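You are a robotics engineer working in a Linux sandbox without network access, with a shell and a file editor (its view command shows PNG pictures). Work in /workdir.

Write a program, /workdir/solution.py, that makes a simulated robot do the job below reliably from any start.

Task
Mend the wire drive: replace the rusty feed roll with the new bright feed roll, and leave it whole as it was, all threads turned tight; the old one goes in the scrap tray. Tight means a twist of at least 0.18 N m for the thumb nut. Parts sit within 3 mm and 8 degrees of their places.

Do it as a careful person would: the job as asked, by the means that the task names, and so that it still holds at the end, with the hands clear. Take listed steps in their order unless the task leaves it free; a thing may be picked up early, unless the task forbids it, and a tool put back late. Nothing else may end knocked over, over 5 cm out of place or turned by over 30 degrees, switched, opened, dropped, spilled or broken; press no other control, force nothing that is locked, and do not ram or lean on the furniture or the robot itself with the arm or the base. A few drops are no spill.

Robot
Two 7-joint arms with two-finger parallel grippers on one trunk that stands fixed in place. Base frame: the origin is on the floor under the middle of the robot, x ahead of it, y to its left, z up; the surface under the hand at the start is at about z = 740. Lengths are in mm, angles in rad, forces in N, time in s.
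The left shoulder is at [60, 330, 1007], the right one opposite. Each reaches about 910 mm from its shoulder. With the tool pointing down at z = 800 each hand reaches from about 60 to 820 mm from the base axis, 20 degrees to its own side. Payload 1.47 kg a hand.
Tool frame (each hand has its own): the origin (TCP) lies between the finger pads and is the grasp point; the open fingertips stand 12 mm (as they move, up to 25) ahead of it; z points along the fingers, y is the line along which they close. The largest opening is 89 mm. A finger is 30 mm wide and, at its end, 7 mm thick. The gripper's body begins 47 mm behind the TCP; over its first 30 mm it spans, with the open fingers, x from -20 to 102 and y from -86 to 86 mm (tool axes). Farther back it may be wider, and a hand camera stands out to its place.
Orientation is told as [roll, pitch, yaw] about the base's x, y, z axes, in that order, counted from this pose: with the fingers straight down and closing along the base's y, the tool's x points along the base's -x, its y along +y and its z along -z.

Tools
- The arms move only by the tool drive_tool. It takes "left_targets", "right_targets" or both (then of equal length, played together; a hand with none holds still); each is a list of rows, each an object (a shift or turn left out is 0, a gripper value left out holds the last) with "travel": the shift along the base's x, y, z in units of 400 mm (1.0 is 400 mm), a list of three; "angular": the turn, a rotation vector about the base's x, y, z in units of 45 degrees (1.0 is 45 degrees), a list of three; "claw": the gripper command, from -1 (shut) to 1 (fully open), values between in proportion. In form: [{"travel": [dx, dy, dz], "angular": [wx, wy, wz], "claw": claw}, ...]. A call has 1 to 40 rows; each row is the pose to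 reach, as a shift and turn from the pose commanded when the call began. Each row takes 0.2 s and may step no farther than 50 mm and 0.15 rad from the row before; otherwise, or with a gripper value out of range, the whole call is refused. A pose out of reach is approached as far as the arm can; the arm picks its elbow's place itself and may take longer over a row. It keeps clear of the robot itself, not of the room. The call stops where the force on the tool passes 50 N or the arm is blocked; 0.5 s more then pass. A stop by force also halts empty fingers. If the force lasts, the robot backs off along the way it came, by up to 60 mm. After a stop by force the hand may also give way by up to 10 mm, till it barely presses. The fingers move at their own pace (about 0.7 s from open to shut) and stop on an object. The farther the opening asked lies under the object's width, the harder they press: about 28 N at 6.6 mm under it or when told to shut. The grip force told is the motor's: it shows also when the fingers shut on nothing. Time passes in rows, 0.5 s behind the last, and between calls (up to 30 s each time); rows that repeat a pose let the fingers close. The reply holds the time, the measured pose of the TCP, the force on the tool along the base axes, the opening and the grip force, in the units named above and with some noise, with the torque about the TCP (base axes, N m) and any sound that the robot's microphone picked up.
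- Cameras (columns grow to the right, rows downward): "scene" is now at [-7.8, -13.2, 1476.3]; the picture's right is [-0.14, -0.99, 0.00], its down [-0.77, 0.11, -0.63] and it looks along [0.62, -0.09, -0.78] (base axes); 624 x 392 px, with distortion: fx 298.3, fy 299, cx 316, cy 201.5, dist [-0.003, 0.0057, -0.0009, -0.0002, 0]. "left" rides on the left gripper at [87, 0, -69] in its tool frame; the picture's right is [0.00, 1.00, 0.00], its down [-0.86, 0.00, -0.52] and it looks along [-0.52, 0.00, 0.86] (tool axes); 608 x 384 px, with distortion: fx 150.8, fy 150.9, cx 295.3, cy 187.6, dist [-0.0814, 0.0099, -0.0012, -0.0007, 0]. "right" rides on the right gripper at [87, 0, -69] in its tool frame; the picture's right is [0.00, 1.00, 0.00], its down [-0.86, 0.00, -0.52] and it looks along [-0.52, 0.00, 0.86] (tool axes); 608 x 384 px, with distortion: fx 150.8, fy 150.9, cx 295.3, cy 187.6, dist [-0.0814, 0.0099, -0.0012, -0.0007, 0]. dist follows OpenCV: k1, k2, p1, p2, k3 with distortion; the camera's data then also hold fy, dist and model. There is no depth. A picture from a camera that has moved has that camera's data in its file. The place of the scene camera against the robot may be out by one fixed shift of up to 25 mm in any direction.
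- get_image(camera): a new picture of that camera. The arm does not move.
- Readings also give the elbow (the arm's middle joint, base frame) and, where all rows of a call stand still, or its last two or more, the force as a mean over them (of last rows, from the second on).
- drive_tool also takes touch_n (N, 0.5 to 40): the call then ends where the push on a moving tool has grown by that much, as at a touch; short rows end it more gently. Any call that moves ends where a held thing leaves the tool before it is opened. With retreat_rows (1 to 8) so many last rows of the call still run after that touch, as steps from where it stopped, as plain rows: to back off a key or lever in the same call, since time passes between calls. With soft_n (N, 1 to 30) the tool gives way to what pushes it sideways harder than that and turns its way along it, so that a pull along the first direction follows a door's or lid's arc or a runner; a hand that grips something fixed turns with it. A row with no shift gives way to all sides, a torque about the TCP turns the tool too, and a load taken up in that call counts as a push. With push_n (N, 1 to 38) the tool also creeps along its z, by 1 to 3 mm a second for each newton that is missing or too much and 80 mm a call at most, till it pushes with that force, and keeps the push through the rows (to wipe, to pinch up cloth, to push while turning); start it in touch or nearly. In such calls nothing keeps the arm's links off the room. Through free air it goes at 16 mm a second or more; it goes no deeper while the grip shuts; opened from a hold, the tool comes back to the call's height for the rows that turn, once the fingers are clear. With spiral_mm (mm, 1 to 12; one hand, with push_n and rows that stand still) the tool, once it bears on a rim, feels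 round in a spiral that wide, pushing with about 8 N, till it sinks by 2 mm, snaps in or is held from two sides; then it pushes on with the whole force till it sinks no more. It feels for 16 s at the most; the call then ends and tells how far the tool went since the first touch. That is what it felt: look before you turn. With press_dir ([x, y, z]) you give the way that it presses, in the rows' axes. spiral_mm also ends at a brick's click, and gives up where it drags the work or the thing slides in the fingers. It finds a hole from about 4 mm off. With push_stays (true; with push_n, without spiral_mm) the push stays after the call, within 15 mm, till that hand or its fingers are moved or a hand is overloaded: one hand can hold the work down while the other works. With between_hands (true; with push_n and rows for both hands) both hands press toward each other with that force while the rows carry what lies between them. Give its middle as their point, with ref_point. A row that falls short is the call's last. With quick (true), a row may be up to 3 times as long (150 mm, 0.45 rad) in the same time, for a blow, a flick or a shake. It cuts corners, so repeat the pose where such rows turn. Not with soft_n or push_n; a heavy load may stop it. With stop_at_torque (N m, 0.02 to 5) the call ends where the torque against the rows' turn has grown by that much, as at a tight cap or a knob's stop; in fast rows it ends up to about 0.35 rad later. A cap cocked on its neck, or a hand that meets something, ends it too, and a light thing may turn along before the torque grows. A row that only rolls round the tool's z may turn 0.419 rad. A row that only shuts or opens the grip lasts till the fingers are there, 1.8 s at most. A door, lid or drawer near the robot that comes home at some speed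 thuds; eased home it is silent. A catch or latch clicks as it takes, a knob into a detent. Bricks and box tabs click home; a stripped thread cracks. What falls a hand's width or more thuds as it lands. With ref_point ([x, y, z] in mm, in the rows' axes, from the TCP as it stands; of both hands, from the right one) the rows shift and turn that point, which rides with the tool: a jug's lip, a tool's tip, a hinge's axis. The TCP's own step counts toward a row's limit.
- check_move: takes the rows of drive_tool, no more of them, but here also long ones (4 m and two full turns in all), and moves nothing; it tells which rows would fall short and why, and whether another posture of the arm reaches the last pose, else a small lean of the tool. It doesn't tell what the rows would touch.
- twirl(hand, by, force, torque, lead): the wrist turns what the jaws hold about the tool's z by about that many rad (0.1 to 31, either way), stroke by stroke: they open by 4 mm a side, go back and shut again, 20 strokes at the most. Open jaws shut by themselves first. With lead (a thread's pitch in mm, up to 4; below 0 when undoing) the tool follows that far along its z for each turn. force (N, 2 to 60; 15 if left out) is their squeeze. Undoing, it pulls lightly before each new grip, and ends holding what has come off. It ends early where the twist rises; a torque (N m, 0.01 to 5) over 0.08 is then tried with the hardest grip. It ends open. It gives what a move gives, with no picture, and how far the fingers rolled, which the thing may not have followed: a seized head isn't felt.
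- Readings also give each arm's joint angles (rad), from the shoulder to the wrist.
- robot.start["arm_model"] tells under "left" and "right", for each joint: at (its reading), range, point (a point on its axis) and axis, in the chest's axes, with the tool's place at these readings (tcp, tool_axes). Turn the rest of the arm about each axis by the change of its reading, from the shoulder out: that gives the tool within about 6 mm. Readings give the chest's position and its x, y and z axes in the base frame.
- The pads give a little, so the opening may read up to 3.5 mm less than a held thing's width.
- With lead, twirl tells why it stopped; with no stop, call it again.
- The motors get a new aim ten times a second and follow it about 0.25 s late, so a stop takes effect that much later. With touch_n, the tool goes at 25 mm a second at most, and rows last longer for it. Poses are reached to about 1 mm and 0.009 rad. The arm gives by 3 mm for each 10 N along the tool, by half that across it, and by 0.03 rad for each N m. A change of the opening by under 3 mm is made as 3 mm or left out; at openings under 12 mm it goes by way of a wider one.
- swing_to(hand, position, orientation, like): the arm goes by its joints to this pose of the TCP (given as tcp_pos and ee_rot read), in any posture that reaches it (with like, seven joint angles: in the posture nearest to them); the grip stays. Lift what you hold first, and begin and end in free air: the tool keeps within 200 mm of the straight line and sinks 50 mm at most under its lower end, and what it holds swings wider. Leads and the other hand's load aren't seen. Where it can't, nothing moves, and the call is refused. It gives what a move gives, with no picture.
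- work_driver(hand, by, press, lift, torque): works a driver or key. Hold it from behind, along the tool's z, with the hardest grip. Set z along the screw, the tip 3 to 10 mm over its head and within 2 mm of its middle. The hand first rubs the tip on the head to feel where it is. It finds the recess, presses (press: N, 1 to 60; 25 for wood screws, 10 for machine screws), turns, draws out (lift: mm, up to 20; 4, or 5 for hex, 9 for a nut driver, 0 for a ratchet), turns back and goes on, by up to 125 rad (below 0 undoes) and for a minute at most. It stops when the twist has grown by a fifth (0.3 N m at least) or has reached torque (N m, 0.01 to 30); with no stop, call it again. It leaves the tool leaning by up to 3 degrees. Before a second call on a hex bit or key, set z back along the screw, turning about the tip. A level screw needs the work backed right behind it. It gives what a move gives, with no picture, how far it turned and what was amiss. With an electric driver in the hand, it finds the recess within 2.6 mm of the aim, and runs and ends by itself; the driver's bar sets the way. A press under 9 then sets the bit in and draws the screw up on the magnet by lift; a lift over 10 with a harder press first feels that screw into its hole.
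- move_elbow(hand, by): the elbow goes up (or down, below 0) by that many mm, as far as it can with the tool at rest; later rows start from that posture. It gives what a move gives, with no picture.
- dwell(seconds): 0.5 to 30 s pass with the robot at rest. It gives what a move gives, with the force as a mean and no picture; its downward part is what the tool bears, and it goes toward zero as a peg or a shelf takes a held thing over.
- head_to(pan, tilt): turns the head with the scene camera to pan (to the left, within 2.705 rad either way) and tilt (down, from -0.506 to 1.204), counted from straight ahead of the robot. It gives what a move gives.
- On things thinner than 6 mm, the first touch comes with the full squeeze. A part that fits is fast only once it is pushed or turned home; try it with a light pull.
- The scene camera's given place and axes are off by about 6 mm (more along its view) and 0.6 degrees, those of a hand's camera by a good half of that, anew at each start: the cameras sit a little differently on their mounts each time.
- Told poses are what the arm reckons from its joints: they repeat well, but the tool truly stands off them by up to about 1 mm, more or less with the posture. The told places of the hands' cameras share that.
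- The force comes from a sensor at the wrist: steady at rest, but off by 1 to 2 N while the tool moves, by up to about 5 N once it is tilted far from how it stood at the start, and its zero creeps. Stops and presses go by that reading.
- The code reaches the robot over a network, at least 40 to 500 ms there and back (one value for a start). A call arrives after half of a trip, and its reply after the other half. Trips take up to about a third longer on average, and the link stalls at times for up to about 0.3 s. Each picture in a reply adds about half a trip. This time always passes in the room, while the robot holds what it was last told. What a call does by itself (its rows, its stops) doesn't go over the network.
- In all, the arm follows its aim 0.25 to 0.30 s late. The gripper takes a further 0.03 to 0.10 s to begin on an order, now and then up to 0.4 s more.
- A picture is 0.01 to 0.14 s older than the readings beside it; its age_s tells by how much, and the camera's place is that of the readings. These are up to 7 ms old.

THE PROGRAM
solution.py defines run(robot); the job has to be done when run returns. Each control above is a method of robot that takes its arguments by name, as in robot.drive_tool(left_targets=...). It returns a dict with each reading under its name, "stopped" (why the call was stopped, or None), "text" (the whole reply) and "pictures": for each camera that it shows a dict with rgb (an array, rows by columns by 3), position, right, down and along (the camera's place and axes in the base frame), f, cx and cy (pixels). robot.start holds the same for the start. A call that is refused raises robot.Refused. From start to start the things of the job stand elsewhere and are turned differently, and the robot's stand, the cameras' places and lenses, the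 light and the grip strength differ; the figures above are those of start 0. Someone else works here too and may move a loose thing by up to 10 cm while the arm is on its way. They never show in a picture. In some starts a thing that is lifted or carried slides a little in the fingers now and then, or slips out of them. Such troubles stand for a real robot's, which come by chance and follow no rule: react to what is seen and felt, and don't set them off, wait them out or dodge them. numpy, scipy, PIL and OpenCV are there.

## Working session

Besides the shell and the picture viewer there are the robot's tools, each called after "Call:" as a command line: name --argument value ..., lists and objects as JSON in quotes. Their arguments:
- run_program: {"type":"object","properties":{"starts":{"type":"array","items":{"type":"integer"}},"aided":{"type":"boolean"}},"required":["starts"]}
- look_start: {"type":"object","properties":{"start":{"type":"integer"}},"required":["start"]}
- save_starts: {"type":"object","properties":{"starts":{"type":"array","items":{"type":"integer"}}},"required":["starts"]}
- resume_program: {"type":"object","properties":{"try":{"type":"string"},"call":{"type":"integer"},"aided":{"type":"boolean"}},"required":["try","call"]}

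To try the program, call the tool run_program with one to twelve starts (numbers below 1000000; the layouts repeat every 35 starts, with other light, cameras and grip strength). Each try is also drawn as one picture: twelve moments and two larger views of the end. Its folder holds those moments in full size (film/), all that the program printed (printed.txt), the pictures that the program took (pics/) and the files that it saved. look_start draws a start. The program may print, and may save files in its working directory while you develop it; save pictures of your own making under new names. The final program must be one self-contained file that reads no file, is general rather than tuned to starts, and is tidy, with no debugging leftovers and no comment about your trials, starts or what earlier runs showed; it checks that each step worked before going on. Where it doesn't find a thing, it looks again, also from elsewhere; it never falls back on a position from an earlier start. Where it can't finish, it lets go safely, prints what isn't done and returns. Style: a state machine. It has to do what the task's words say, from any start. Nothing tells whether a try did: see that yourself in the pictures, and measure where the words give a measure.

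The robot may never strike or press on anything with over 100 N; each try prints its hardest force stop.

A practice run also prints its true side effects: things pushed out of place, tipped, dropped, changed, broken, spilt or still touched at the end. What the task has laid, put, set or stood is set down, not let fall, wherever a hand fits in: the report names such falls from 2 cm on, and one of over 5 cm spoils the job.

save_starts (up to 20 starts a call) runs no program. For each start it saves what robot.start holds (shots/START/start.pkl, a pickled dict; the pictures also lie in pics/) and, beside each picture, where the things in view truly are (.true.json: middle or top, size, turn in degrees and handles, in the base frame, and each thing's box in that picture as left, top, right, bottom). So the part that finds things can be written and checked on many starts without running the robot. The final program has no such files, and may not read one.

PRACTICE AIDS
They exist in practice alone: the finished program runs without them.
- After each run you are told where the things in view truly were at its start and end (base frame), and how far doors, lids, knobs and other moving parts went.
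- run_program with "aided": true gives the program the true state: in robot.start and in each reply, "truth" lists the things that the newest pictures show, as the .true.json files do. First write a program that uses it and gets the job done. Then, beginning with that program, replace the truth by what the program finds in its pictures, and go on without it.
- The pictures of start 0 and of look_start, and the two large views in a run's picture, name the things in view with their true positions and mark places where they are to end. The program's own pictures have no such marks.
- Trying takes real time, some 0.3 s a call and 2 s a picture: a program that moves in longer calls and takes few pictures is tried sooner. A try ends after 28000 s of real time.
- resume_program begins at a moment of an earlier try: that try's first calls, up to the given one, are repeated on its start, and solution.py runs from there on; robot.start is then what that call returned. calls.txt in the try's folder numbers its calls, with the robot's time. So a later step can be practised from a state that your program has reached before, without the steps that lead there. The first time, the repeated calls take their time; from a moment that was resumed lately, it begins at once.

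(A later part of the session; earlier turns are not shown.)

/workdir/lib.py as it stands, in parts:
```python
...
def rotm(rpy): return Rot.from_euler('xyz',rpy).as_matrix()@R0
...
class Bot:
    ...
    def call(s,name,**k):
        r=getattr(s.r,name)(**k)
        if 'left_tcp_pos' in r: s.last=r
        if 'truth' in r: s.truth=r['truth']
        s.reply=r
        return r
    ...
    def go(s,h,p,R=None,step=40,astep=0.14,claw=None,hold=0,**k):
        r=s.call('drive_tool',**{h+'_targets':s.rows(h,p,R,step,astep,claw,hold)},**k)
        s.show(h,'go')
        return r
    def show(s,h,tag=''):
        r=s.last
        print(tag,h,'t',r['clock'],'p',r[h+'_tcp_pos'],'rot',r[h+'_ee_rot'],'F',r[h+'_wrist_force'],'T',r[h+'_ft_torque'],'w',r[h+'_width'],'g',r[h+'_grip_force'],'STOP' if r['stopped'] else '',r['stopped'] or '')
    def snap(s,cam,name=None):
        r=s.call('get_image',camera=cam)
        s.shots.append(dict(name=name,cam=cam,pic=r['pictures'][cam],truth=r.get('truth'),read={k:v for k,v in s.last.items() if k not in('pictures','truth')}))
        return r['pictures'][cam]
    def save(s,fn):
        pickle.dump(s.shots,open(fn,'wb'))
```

View /workdir/v/a.png

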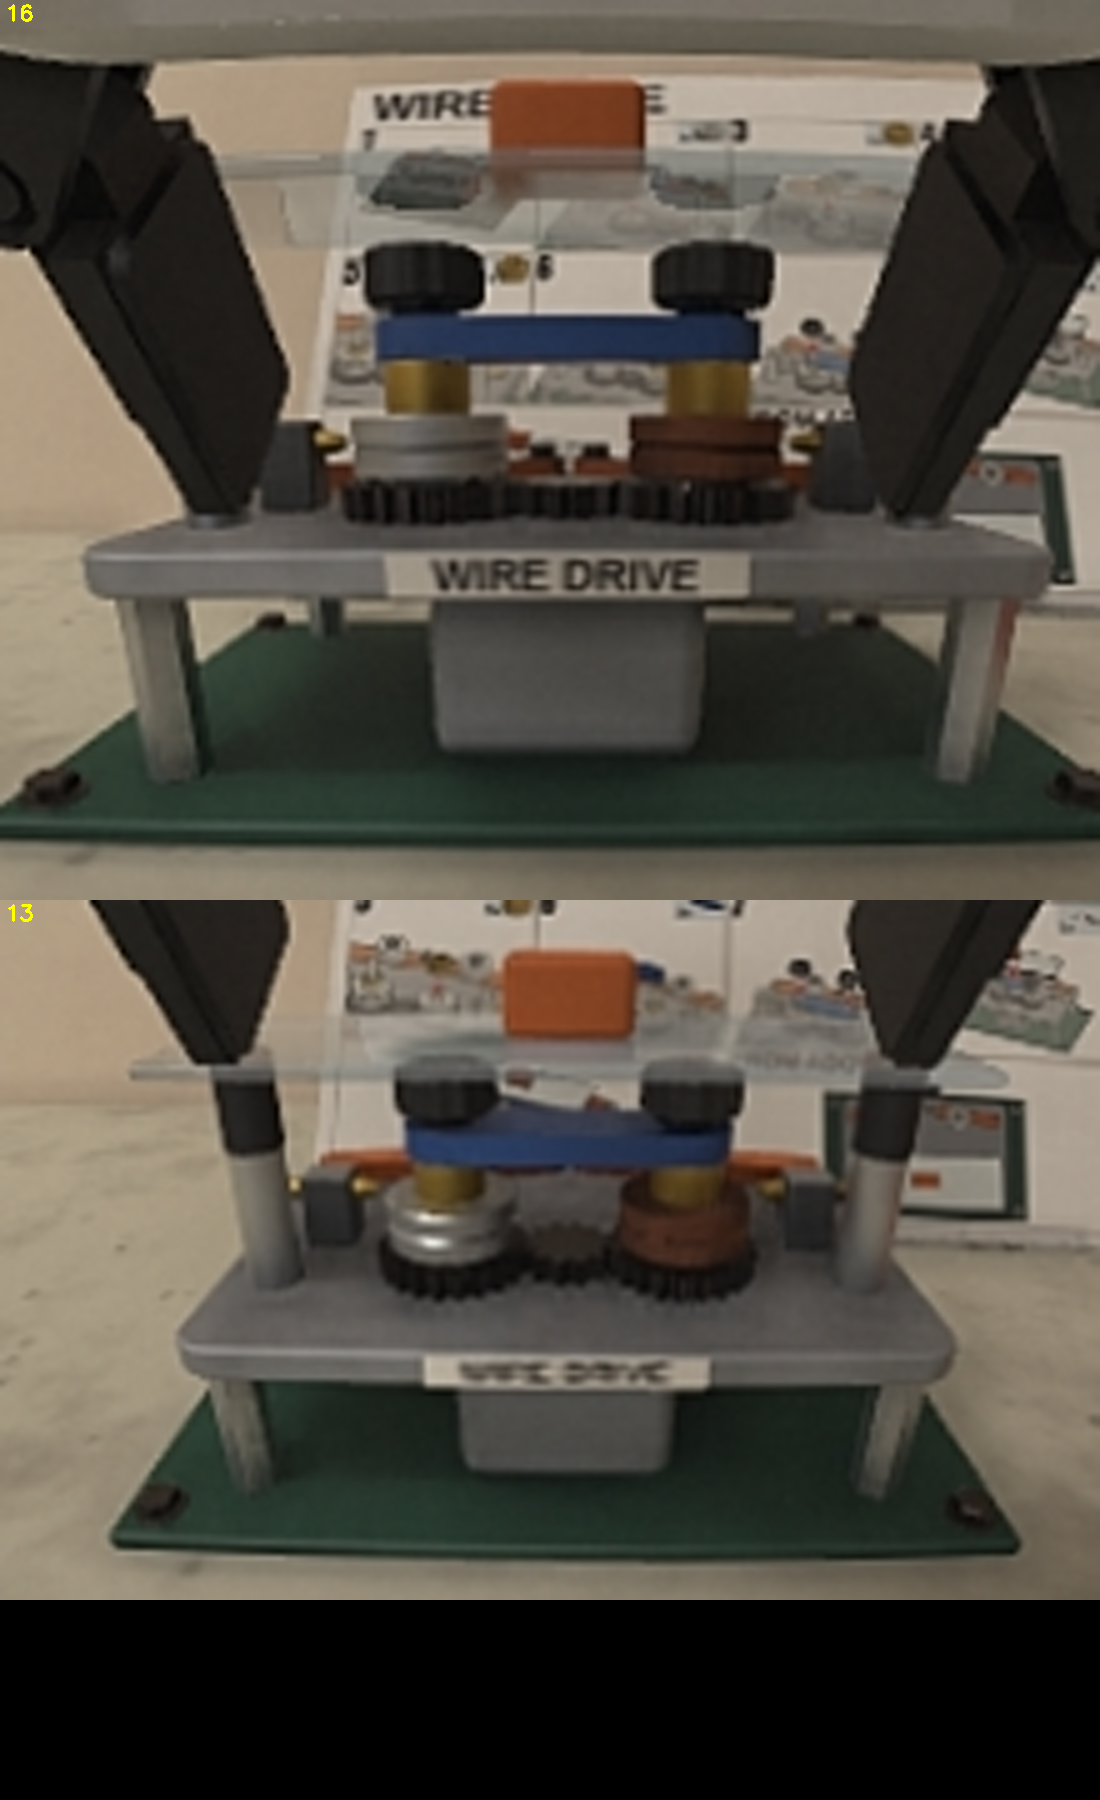

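View /workdir/v/b.png

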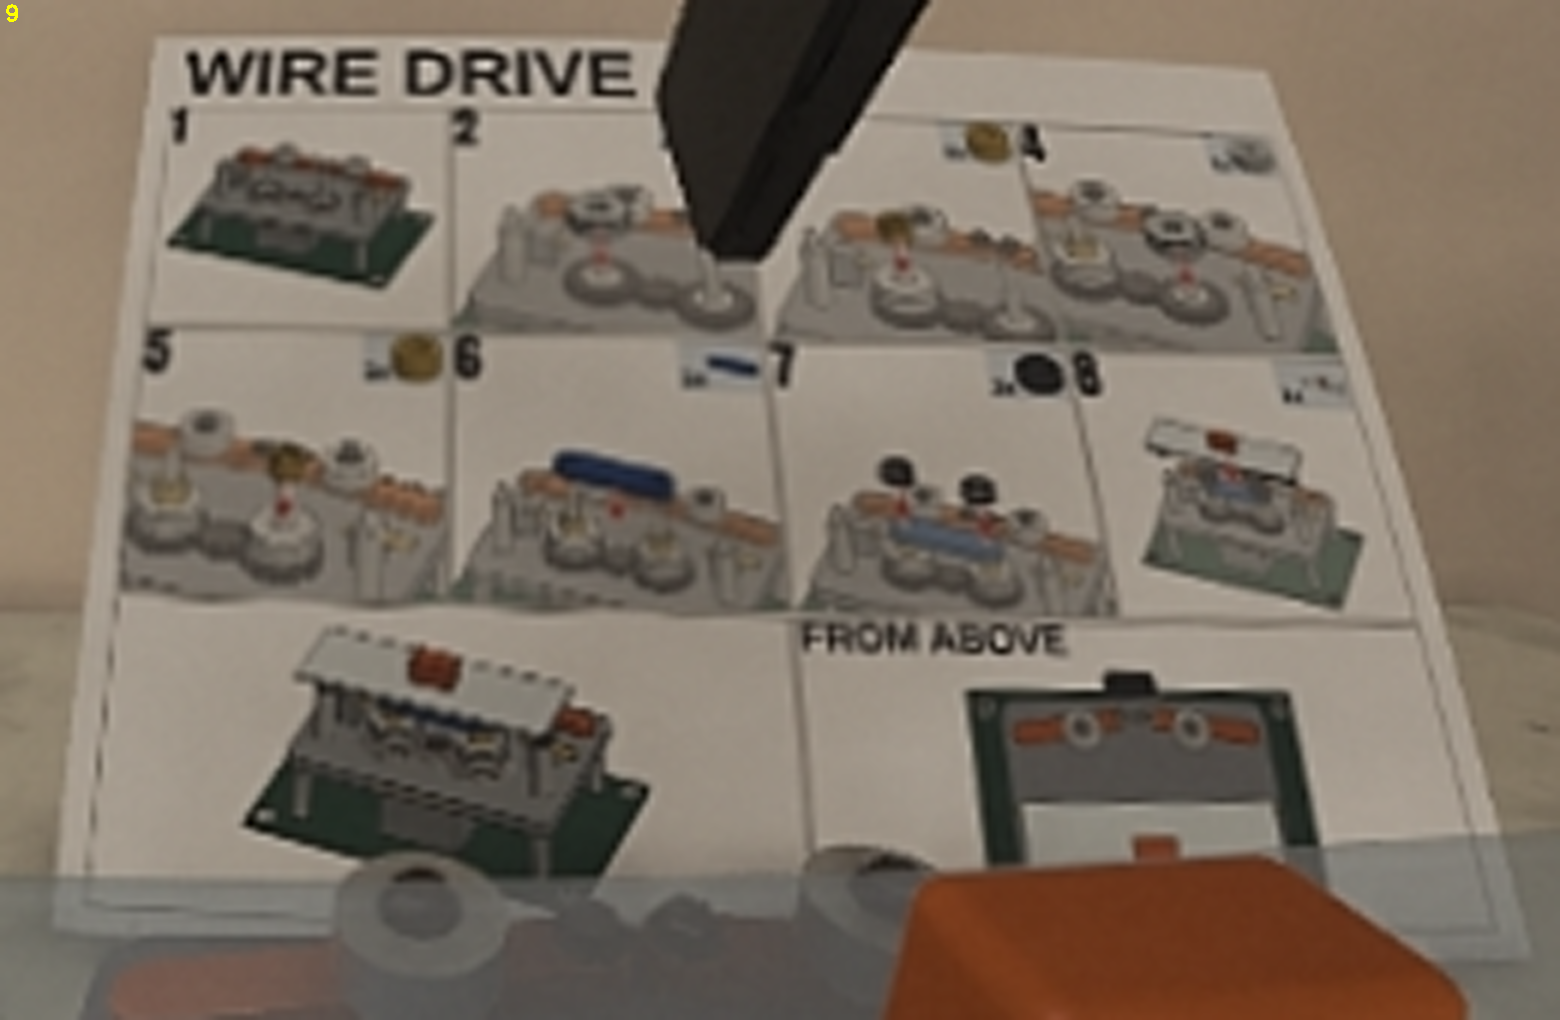

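```bash
cd /workdir; python3 -c "
import pickle,cv2,numpy as np
for name,rng in (('a',range(0,18)),('b',range(18,35))):
    o=np.zeros((392*6,624*3,3),np.uint8)
    for k,i in enumerate(rng):
        s=pickle.load(open(f'shots/{i}/start.pkl','rb'))
        im=s['pictures']['scene']['rgb'][:,:,::-1].copy()
        cv2.putText(im,str(i),(5,20),0,.7,(0,255,255),2)
        o[k//3*392:k//3*392+im.shape[0],k%3*624:k%3*624+im.shape[1]]=im
    cv2.imwrite(f'v/{name}.png',o)
for i in range(0,35,3):
    s=pickle.load(open(f'shots/{i}/start.pkl','rb'))
    print(i,[(c,p['rgb'].shape,p['f'],p['cx'],p['cy'],p['dist'][:2]) for c,p in s['pictures'].items()], s['left_joint angles'])
"
```

```text
0 [('scene', (392, 624, 3), 298.3, 316.0, 201.5, array([-0.003 ,  0.0057])), ('right', (384, 608, 3), 150.8, 295.3, 187.6, array([-0.0814,  0.0099])), ('left', (384, 608, 3), 150.8, 295.3, 187.6, array([-0.0814,  0.0099]))] [1.456, -0.698, -0.819, 2.114, -0.49, 1.55, -2.361]
3 [('scene', (392, 624, 3), 320.8, 316.0, 201.5, array([-0.003 ,  0.0057])), ('right', (384, 608, 3), 150.8, 295.3, 187.6, array([-0.0814,  0.0099])), ('left', (384, 608, 3), 150.8, 295.3, 187.6, array([-0.0814,  0.0099]))] [0.689, -0.278, -0.075, 1.737, -0.021, 1.681, -2.525]
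6 [('scene', (392, 624, 3), 289.9, 316.0, 201.5, array([-0.003 ,  0.0057])), ('right', (384, 608, 3), 150.8, 295.3, 187.6, array([-0.0814,  0.0099])), ('left', (384, 608, 3), 150.8, 295.3, 187.6, array([-0.0814,  0.0099]))] [1.222, -0.468, -0.497, 2.0, -0.218, 1.56, -2.368]
9 [('scene', (392, 624, 3), 243.9, 316.0, 201.5, array([-0.003 ,  0.0057])), ('right', (384, 608, 3), 150.8, 295.3, 187.6, array([-0.0814,  0.0099])), ('left', (384, 608, 3), 150.8, 295.3, 187.6, array([-0.0814,  0.0099]))] [0.806, -0.443, -0.215, 1.887, -0.091, 1.689, -2.539]
12 [('scene', (392, 624, 3), 322.4, 316.0, 201.5, array([-0.003 ,  0.0057])), ('right', (384, 608, 3), 150.8, 295.3, 187.6, array([-0.0814,  0.0099])), ('left', (384, 608, 3), 150.8, 295.3, 187.6, array([-0.0814,  0.0099]))] [-0.998, -0.543, 0.614, 2.108, 0.304, 1.494, 2.665]
15 [('scene', (392, 624, 3), 328.5, 316.0, 201.5, array([-0.003 ,  0.0057])), ('right', (384, 608, 3), 150.8, 295.3, 187.6, array([-0.0814,  0.0099])), ('left', (384, 608, 3), 150.8, 295.3, 187.6, array([-0.0814,  0.0099]))] [0.836, -0.367, -0.206, 1.962, -0.073, 1.541, -2.496]
18 [('scene', (392, 624, 3), 284.0, 316.0, 201.5, array([-0.003 ,  0.0057])), ('right', (384, 608, 3), 150.8, 295.3, 187.6, array([-0.0814,  0.0099])), ('left', (384, 608, 3), 150.8, 295.3, 187.6, array([-0.0814,  0.0099]))] [0.86, -0.447, -0.25, 2.04, -0.106, 1.536, -2.501]
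21 [('scene', (392, 624, 3), 317.6, 316.0, 201.5, array([-0.003 ,  0.0057])), ('right', (384, 608, 3), 150.8, 295.3, 187.6, array([-0.0814,  0.0099])), ('left', (384, 608, 3), 150.8, 295.3, 187.6, array([-0.0814,  0.0099]))] [1.326, -0.565, -0.574, 2.072, -0.295, 1.56, -2.311]
24 [('scene', (392, 624, 3), 331.1, 316.0, 201.5, array([-0.003 ,  0.0057])), ('right', (384, 608, 3), 150.8, 295.3, 187.6, array([-0.0814,  0.0099])), ('left', (384, 608, 3), 150.8, 295.3, 187.6, array([-0.0814,  0.0099]))] [1.11, -0.548, -0.424, 2.009, -0.216, 1.639, -2.414]
27 [('scene', (392, 624, 3), 252.4, 316.0, 201.5, array([-0.003 ,  0.0057])), ('right', (384, 608, 3), 150.8, 295.3, 187.6, array([-0.0814,  0.0099])), ('left', (384, 608, 3), 150.8, 295.3, 187.6, array([-0.0814,  0.0099]))] [0.592, -0.147, 0.075, 1.613, 0.01, 1.676, -2.473]
30 [('scene', (392, 624, 3), 250.2, 316.0, 201.5, array([-0.003 ,  0.0057])), ('right', (384, 608, 3), 150.8, 295.3, 187.6, array([-0.0814,  0.0099])), ('left', (384, 608, 3), 150.8, 295.3, 187.6, array([-0.0814,  0.0099]))] [1.374, -0.592, -0.757, 2.011, -0.391, 1.583, -2.44]
33 [('scene', (392, 624, 3), 325.8, 316.0, 201.5, array([-0.003 ,  0.0057])), ('right', (384, 608, 3), 150.8, 295.3, 187.6, array([-0.0814,  0.0099])), ('left', (384, 608, 3), 150.8, 295.3, 187.6, array([-0.0814,  0.0099]))] [0.616, -0.208, 0.049, 1.871, 0.01, 1.478, -2.478]
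```

View /workdir/v/a.png

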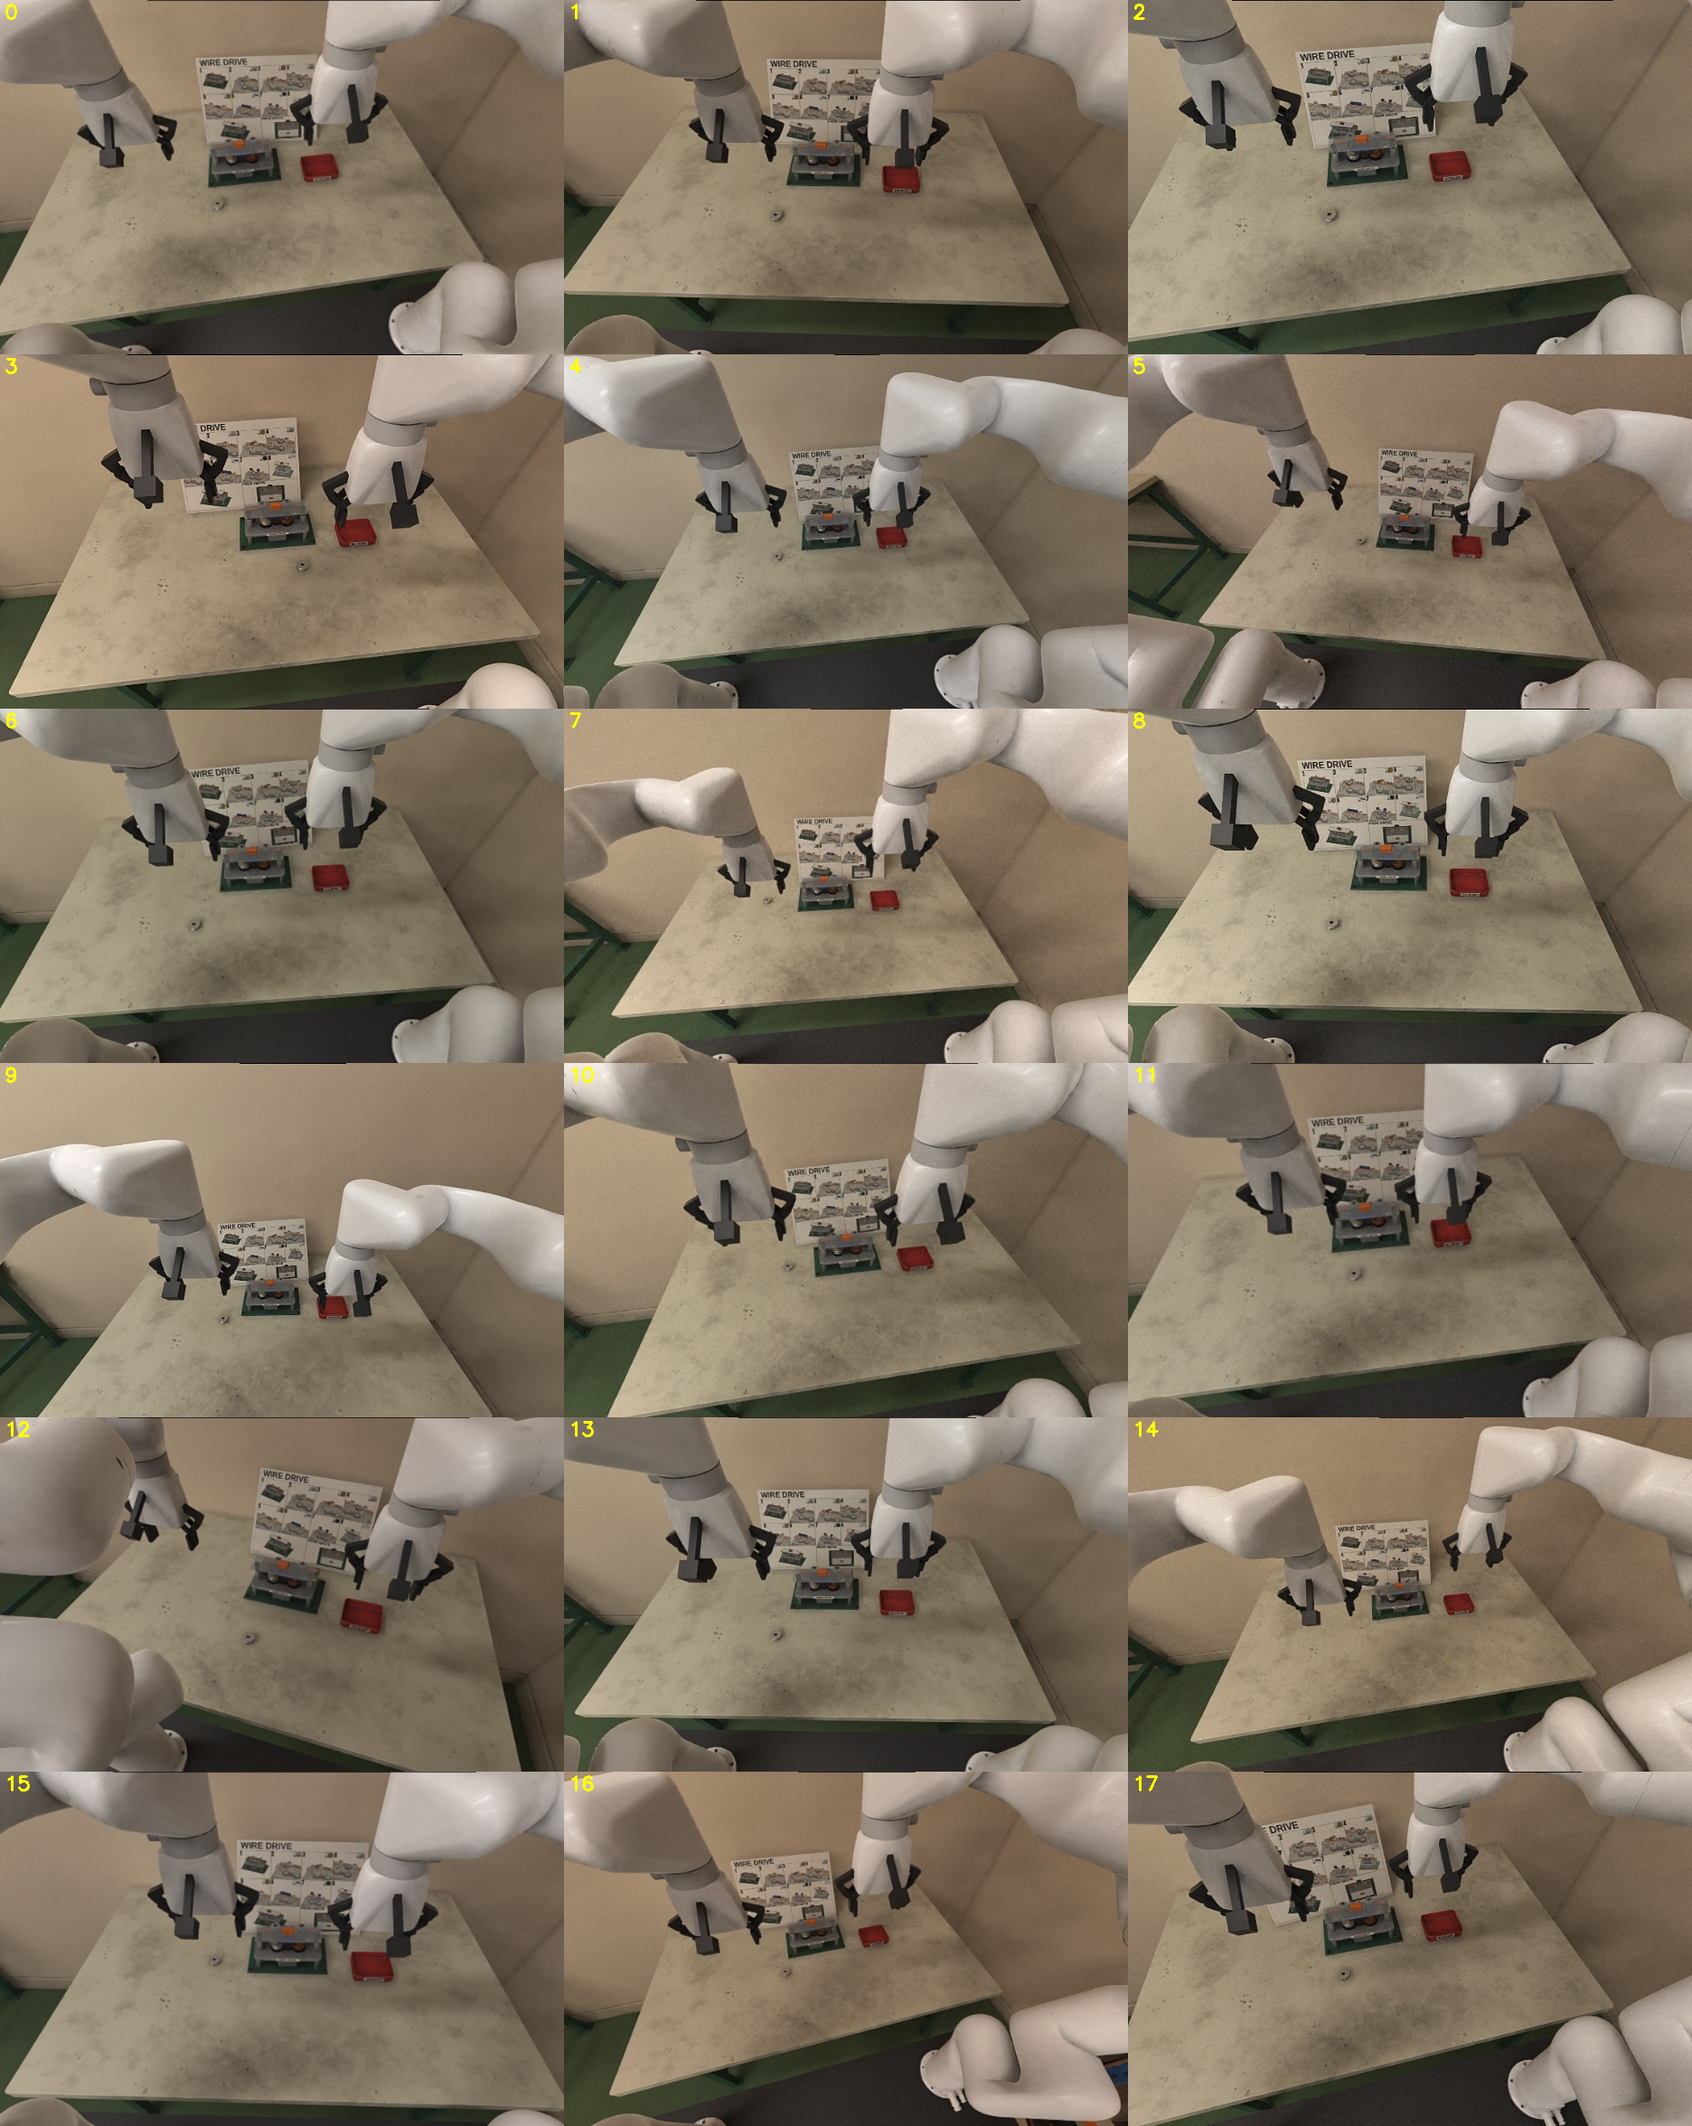

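View /workdir/v/b.png

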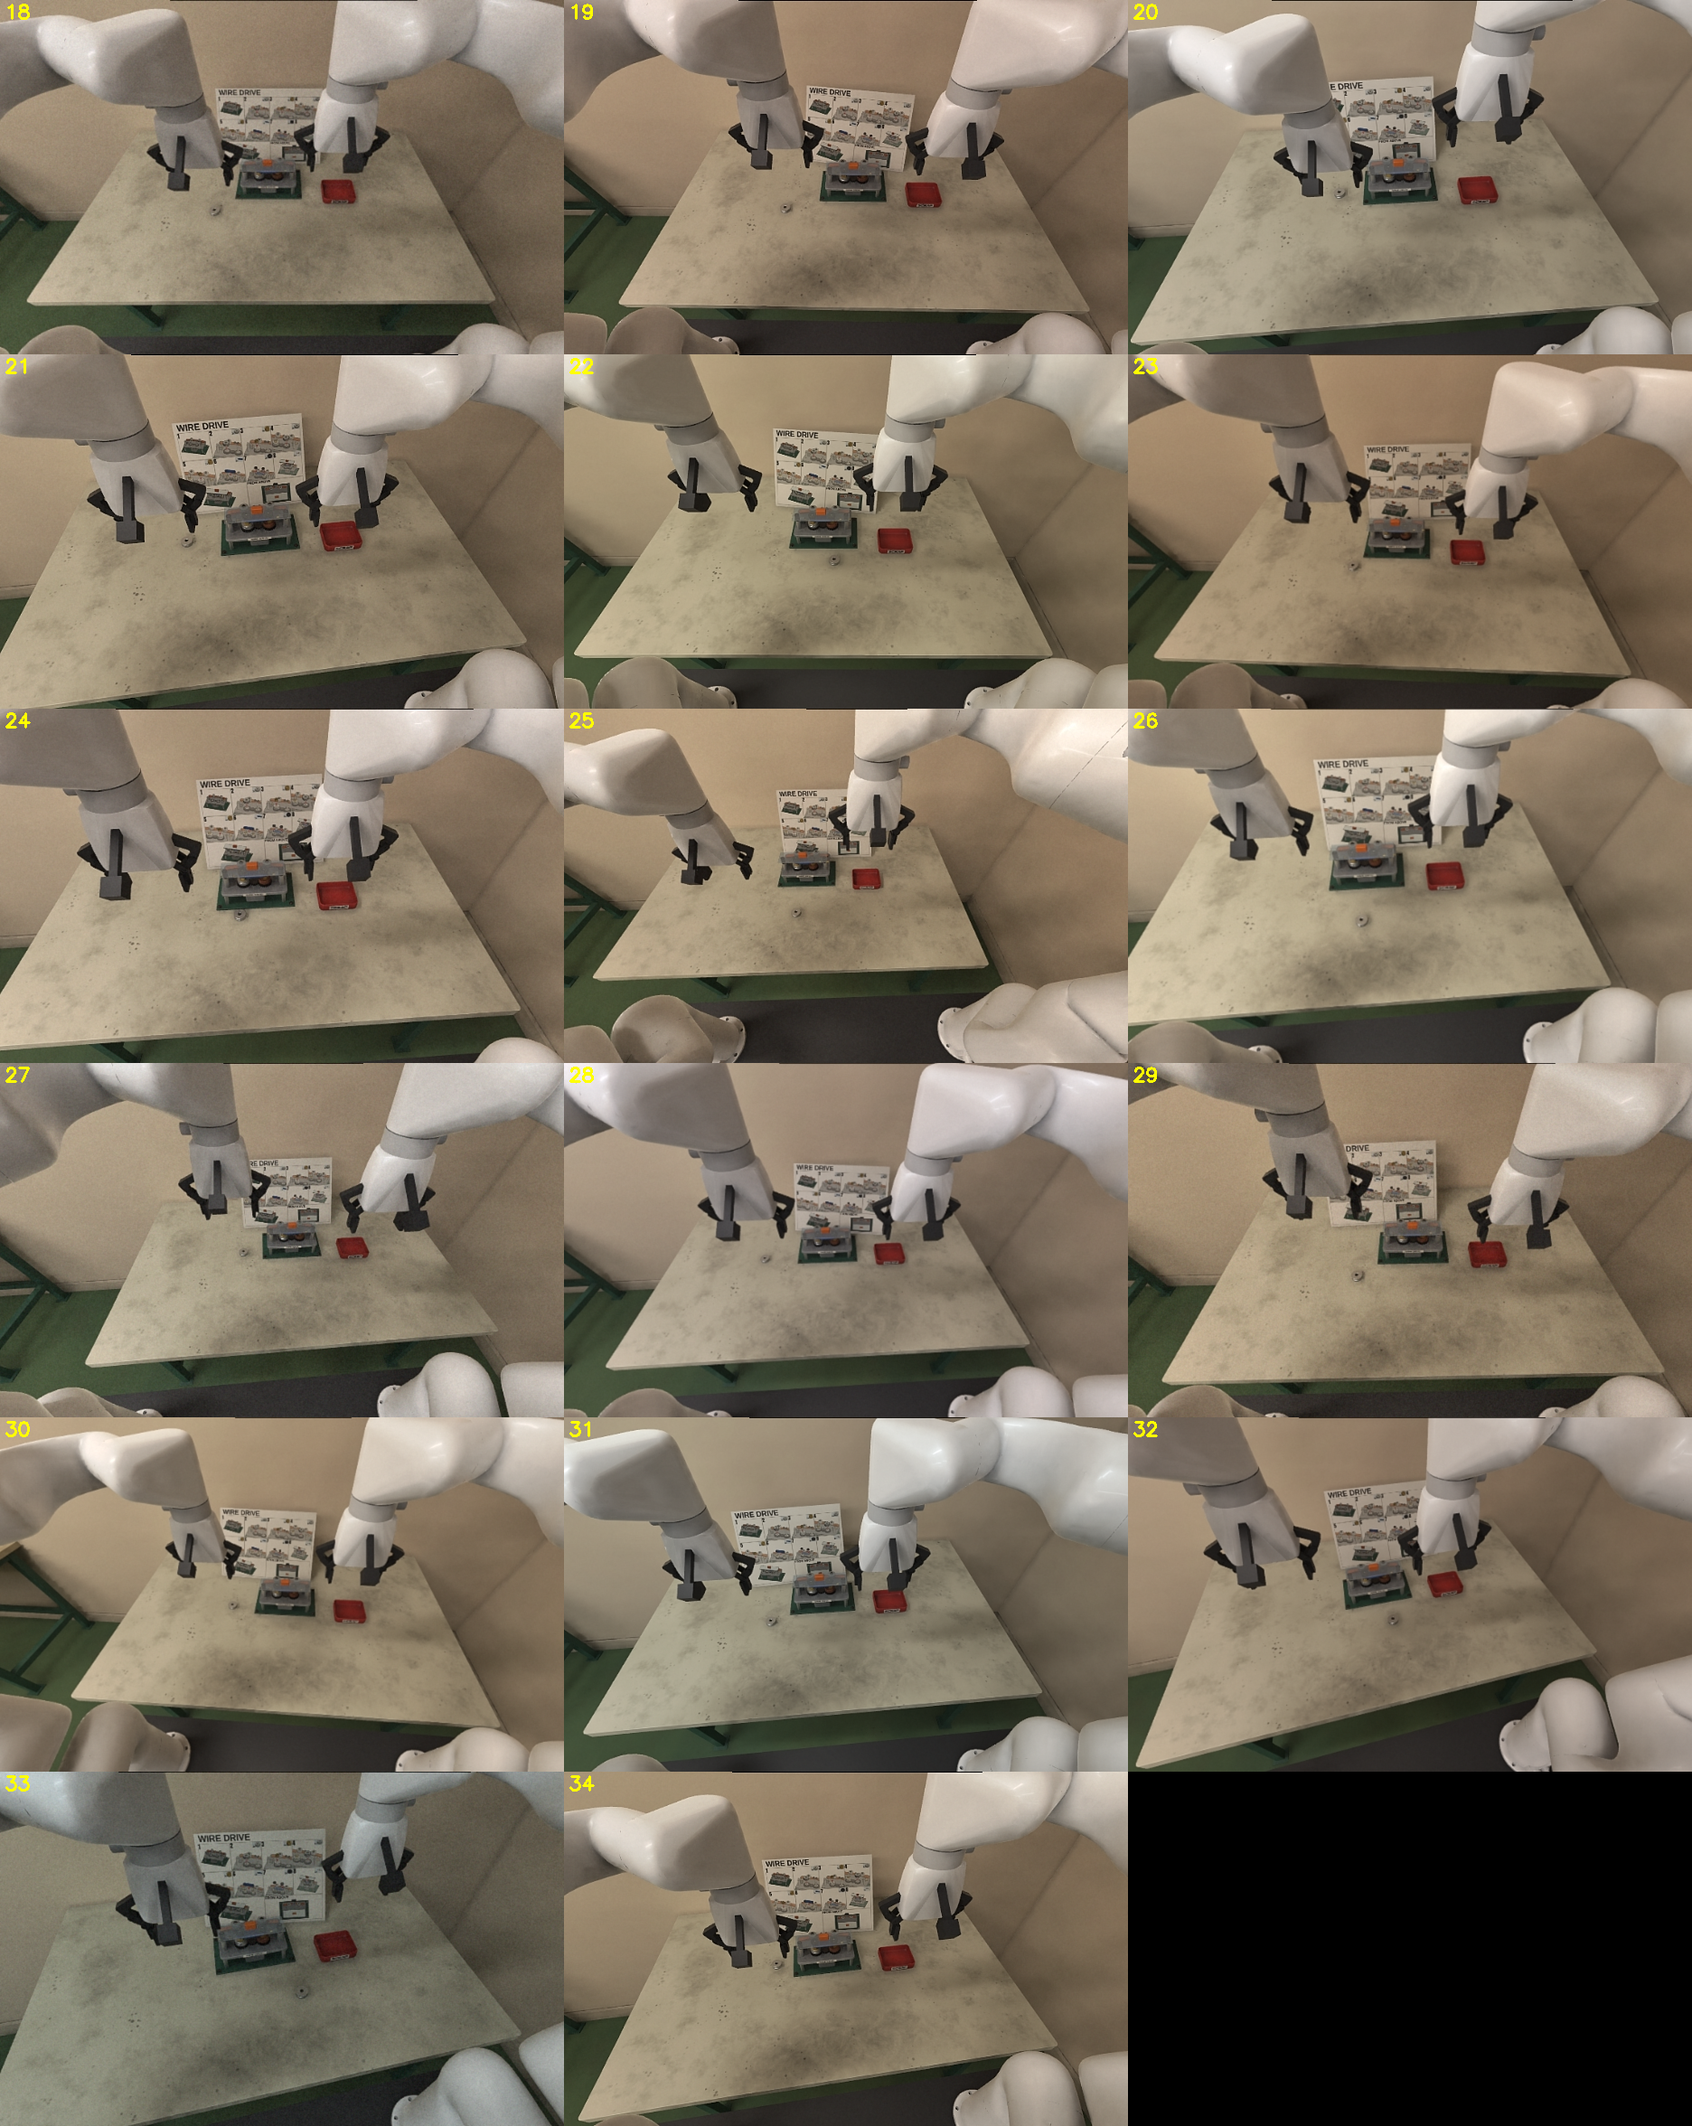

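```bash
cd /workdir; cat >> lib.py <<'EOF'
def claw(w): return float(np.clip(w/88.8*2-1,-1,1))
def grip(b,h,w,n=2):
    r=b.call('drive_tool',**{h+'_targets':[dict(claw=claw(w))]*n}); b.show(h,'grip%g'%w); return r
def truth(b,*names):
    for o in b.truth:
        if not names or any(n in o['name'] for n in names): print('   T',o['name'],o.get('centre'),o['size'],o['yaw'],o.get('tilt'),o.get('foot_top_z'))
EOF
cat > solution.py <<'EOF'
import sys; sys.path.insert(0,'/workdir')
from lib import *
def run(robot):
    b=Bot(robot)
    h='left'
    D=rotm([0,0,0])
    b.go(h,[420,220,900],D)
    b.go(h,[420,220,775],D)
    for w in (88.8,70,55,45,37,30,20,10,0):
        grip(b,h,w)
        b.snap(h,'w%g'%w)
        b.go(h,[420,220,745],D,step=2,touch_n=3)
        b.call('dwell',seconds=0.5); b.show(h,'dwell')
        b.go(h,[420,220,772],D)
    grip(b,h,60)
    b.go(h,[500,150,950],D)
    b.go(h,[610,50,930],D); b.snap(h)
    b.go(h,[610,50,897],D,touch_n=5); b.snap(h)
    grip(b,h,0); b.snap(h)
    b.go(h,[610,50,905],D,step=2); b.snap(h)
    b.go(h,[610,50,940],D,step=5); b.snap(h); truth(b,'guard')
    b.go(h,[420,260,940],D); b.snap(h)
    b.go(h,[420,260,810],D); b.snap(h)
    b.go(h,[420,260,790],D,step=2,touch_n=3); b.snap(h); truth(b,'guard')
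    grip(b,h,50,4); b.snap(h); truth(b,'guard')
    b.go(h,[420,260,900],D); b.snap(h); truth(b,'guard')
    b.go(h,[618,50,930],D); grip(b,h,88.8); b.snap(h)
    b.go(h,[660,50,920],D); b.snap(h)
    b.go(h,[618,50,900],rotm([0,0,np.pi/2])); print(b.last['text']); b.snap(h)
    b.save('shots.pkl')
EOF
```

```text
(no output)
```

Call:
run_program --starts '[0]' --aided true

```text
start 0: the program ran to its end; ended at 83 s after 76 calls; force stops 0; side effects: none; picture: runs/005_start0/film.png
truly, at the start (base frame, mm): bright feed roll middle [618.0, 83.0, 817.0], turned -90.0 degrees; bright feed roll middle [487.0, 140.0, 747.0], turned -28.0 degrees; axle bridge middle [618.0, 50.0, 841.0], turned -90.0 degrees; thumb nut middle [618.0, 83.0, 853.0], turned -90.0 degrees; thumb nut middle [618.0, 17.0, 853.0], turned -90.0 degrees; finger guard middle [610.0, 50.0, 865.0], turned -90.0 degrees; rusty feed roll middle [618.0, 17.0, 817.0], turned -90.0 degrees; scrap top [588.0, -210.0, 744.0], turned -90.0 degrees; scrap tray middle [588.0, -210.0, 755.0], turned -90.0 degrees
truly, at the end (base frame, mm): bright feed roll middle [618.0, 83.0, 817.0], turned -90.0 degrees; bright feed roll middle [487.0, 140.0, 747.0], turned -28.0 degrees; axle bridge middle [618.0, 50.0, 841.0], turned -90.0 degrees; thumb nut middle [618.0, 83.0, 853.0], turned -90.0 degrees; thumb nut middle [618.0, 17.0, 853.0], turned -90.0 degrees; finger guard middle [419.0, 259.0, 765.0], turned -90.0 degrees; rusty feed roll middle [618.0, 17.0, 817.0], turned -90.0 degrees; scrap top [588.0, -210.0, 744.0], turned -90.0 degrees; leaflet middle [853.0, -32.0, 873.0], turned -94.0 degrees; scrap tray middle [588.0, -210.0, 755.0], turned -90.0 degrees
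t 64.3 p [609.4, 49.9, 940.6] rot [0.0, 0.0, -0.007] F [0.0, 0.2, 0.0] T [-0.05, 0.02, 0.0] w 32.0 g 27.8  
   T finger guard [609.0, 50.0, 909.0] [192.0, 64.0, 50.0] -90.0 0 [884.0, 934.0]
go left t 66.9 p [420.2, 260.1, 939.5] rot [0.003, 0.002, 0.0] F [-0.2, -0.5, -0.7] T [0.05, -0.03, -0.01] w 32.0 g 28.0  
go left t 68.5 p [420.1, 260.6, 810.1] rot [0.002, 0.0, 0.002] F [0.1, 0.1, -0.3] T [-0.04, 0.04, -0.01] w 32.0 g 27.7  
go left t 71.1 p [419.5, 259.2, 796.6] rot [0.002, 0.002, 0.0] F [-0.7, 0.5, 0.0] T [-0.09, -0.05, -0.03] w 32.0 g 27.7 STOP stopped in row 9 (left hand): the force on the tool changed by as much as was asked; the commanded pose now lies on the row's line, as far along as the tool got
   T finger guard [419.0, 259.0, 765.0] [192.0, 64.0, 50.0] -90.0 0 [740.0, 790.0]
grip50 left t 73.1 p [419.5, 259.2, 796.6] rot [0.002, 0.0, 0.0] F [-0.5, 0.2, 0.3] T [-0.02, -0.05, -0.01] w 50.2 g 0.0  
   T finger guard [419.0, 259.0, 765.0] [192.0, 64.0, 50.0] -90.0 0 [740.0, 790.0]
go left t 74.5 p [420.2, 260.3, 900.6] rot [-0.011, -0.002, -0.002] F [-0.3, 0.0, 0.6] T [-0.01, -0.03, -0.01] w 50.2 g 0.0  
   T finger guard [419.0, 259.0, 765.0] [192.0, 64.0, 50.0] -90.0 0 [740.0, 790.0]
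go left t 76.9 p [618.8, 49.9, 929.7] rot [0.005, 0.0, 0.002] F [0.0, 0.2, 0.0] T [-0.05, -0.01, 0.0] w 50.2 g 0.0  
grip88.8 left t 78.4 p [618.6, 50.1, 929.3] rot [0.005, 0.002, 0.002] F [0.1, 0.3, 0.2] T [-0.06, 0.02, -0.01] w 88.8 g 0.1  
go left t 79.6 p [659.4, 50.3, 921.1] rot [0.005, 0.002, 0.002] F [-0.2, 0.7, 0.2] T [-0.09, -0.01, -0.01] w 88.8 g 0.0  
go left t 82.8 p [618.1, 50.2, 898.6] rot [-0.005, -0.007, 1.574] F [-0.5, 0.5, -0.5] T [-0.08, -0.07, 0.01] w 88.8 g 0.1  
clock: 82.8
left_tcp_pos: [618.1, 50.2, 898.6]
left_ee_rot: [-0.005, -0.007, 1.574]
left_wrist_force: [-0.5, 0.5, -0.5]
left_ft_torque: [-0.08, -0.07, 0.01]
left_width: 88.8
left_grip_force: 0.1
left_joint angles: [2.965, -0.819, -2.173, 1.393, -0.688, 1.283, -0.731]
left_elbow: [298.2, 328.1, 1185.9]
right_tcp_pos: [360.6, -153.0, 1114.5]
right_ee_rot: [0.0, 0.0, 0.002]
right_wrist_force: [0.0, 0.0, -0.2]
right_ft_torque: [0.01, 0.0, 0.0]
right_width: 88.8
right_grip_force: 0.0
right_joint angles: [0.997, -0.457, -0.344, 2.025, -0.15, 1.55, -2.454]
right_elbow: [29.0, -410.9, 1292.1]
left joints allow a turn about the tool's z of: [2.443, -3.84]
chest position: [0.1, -0.1, 1007.1]
chest axes: [[1.0, 0.0, 0.0], [0.0, 1.0, -0.0001], [0.0, 0.0001, 1.0]]
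head pan, tilt: [-0.14, 0.895]
```

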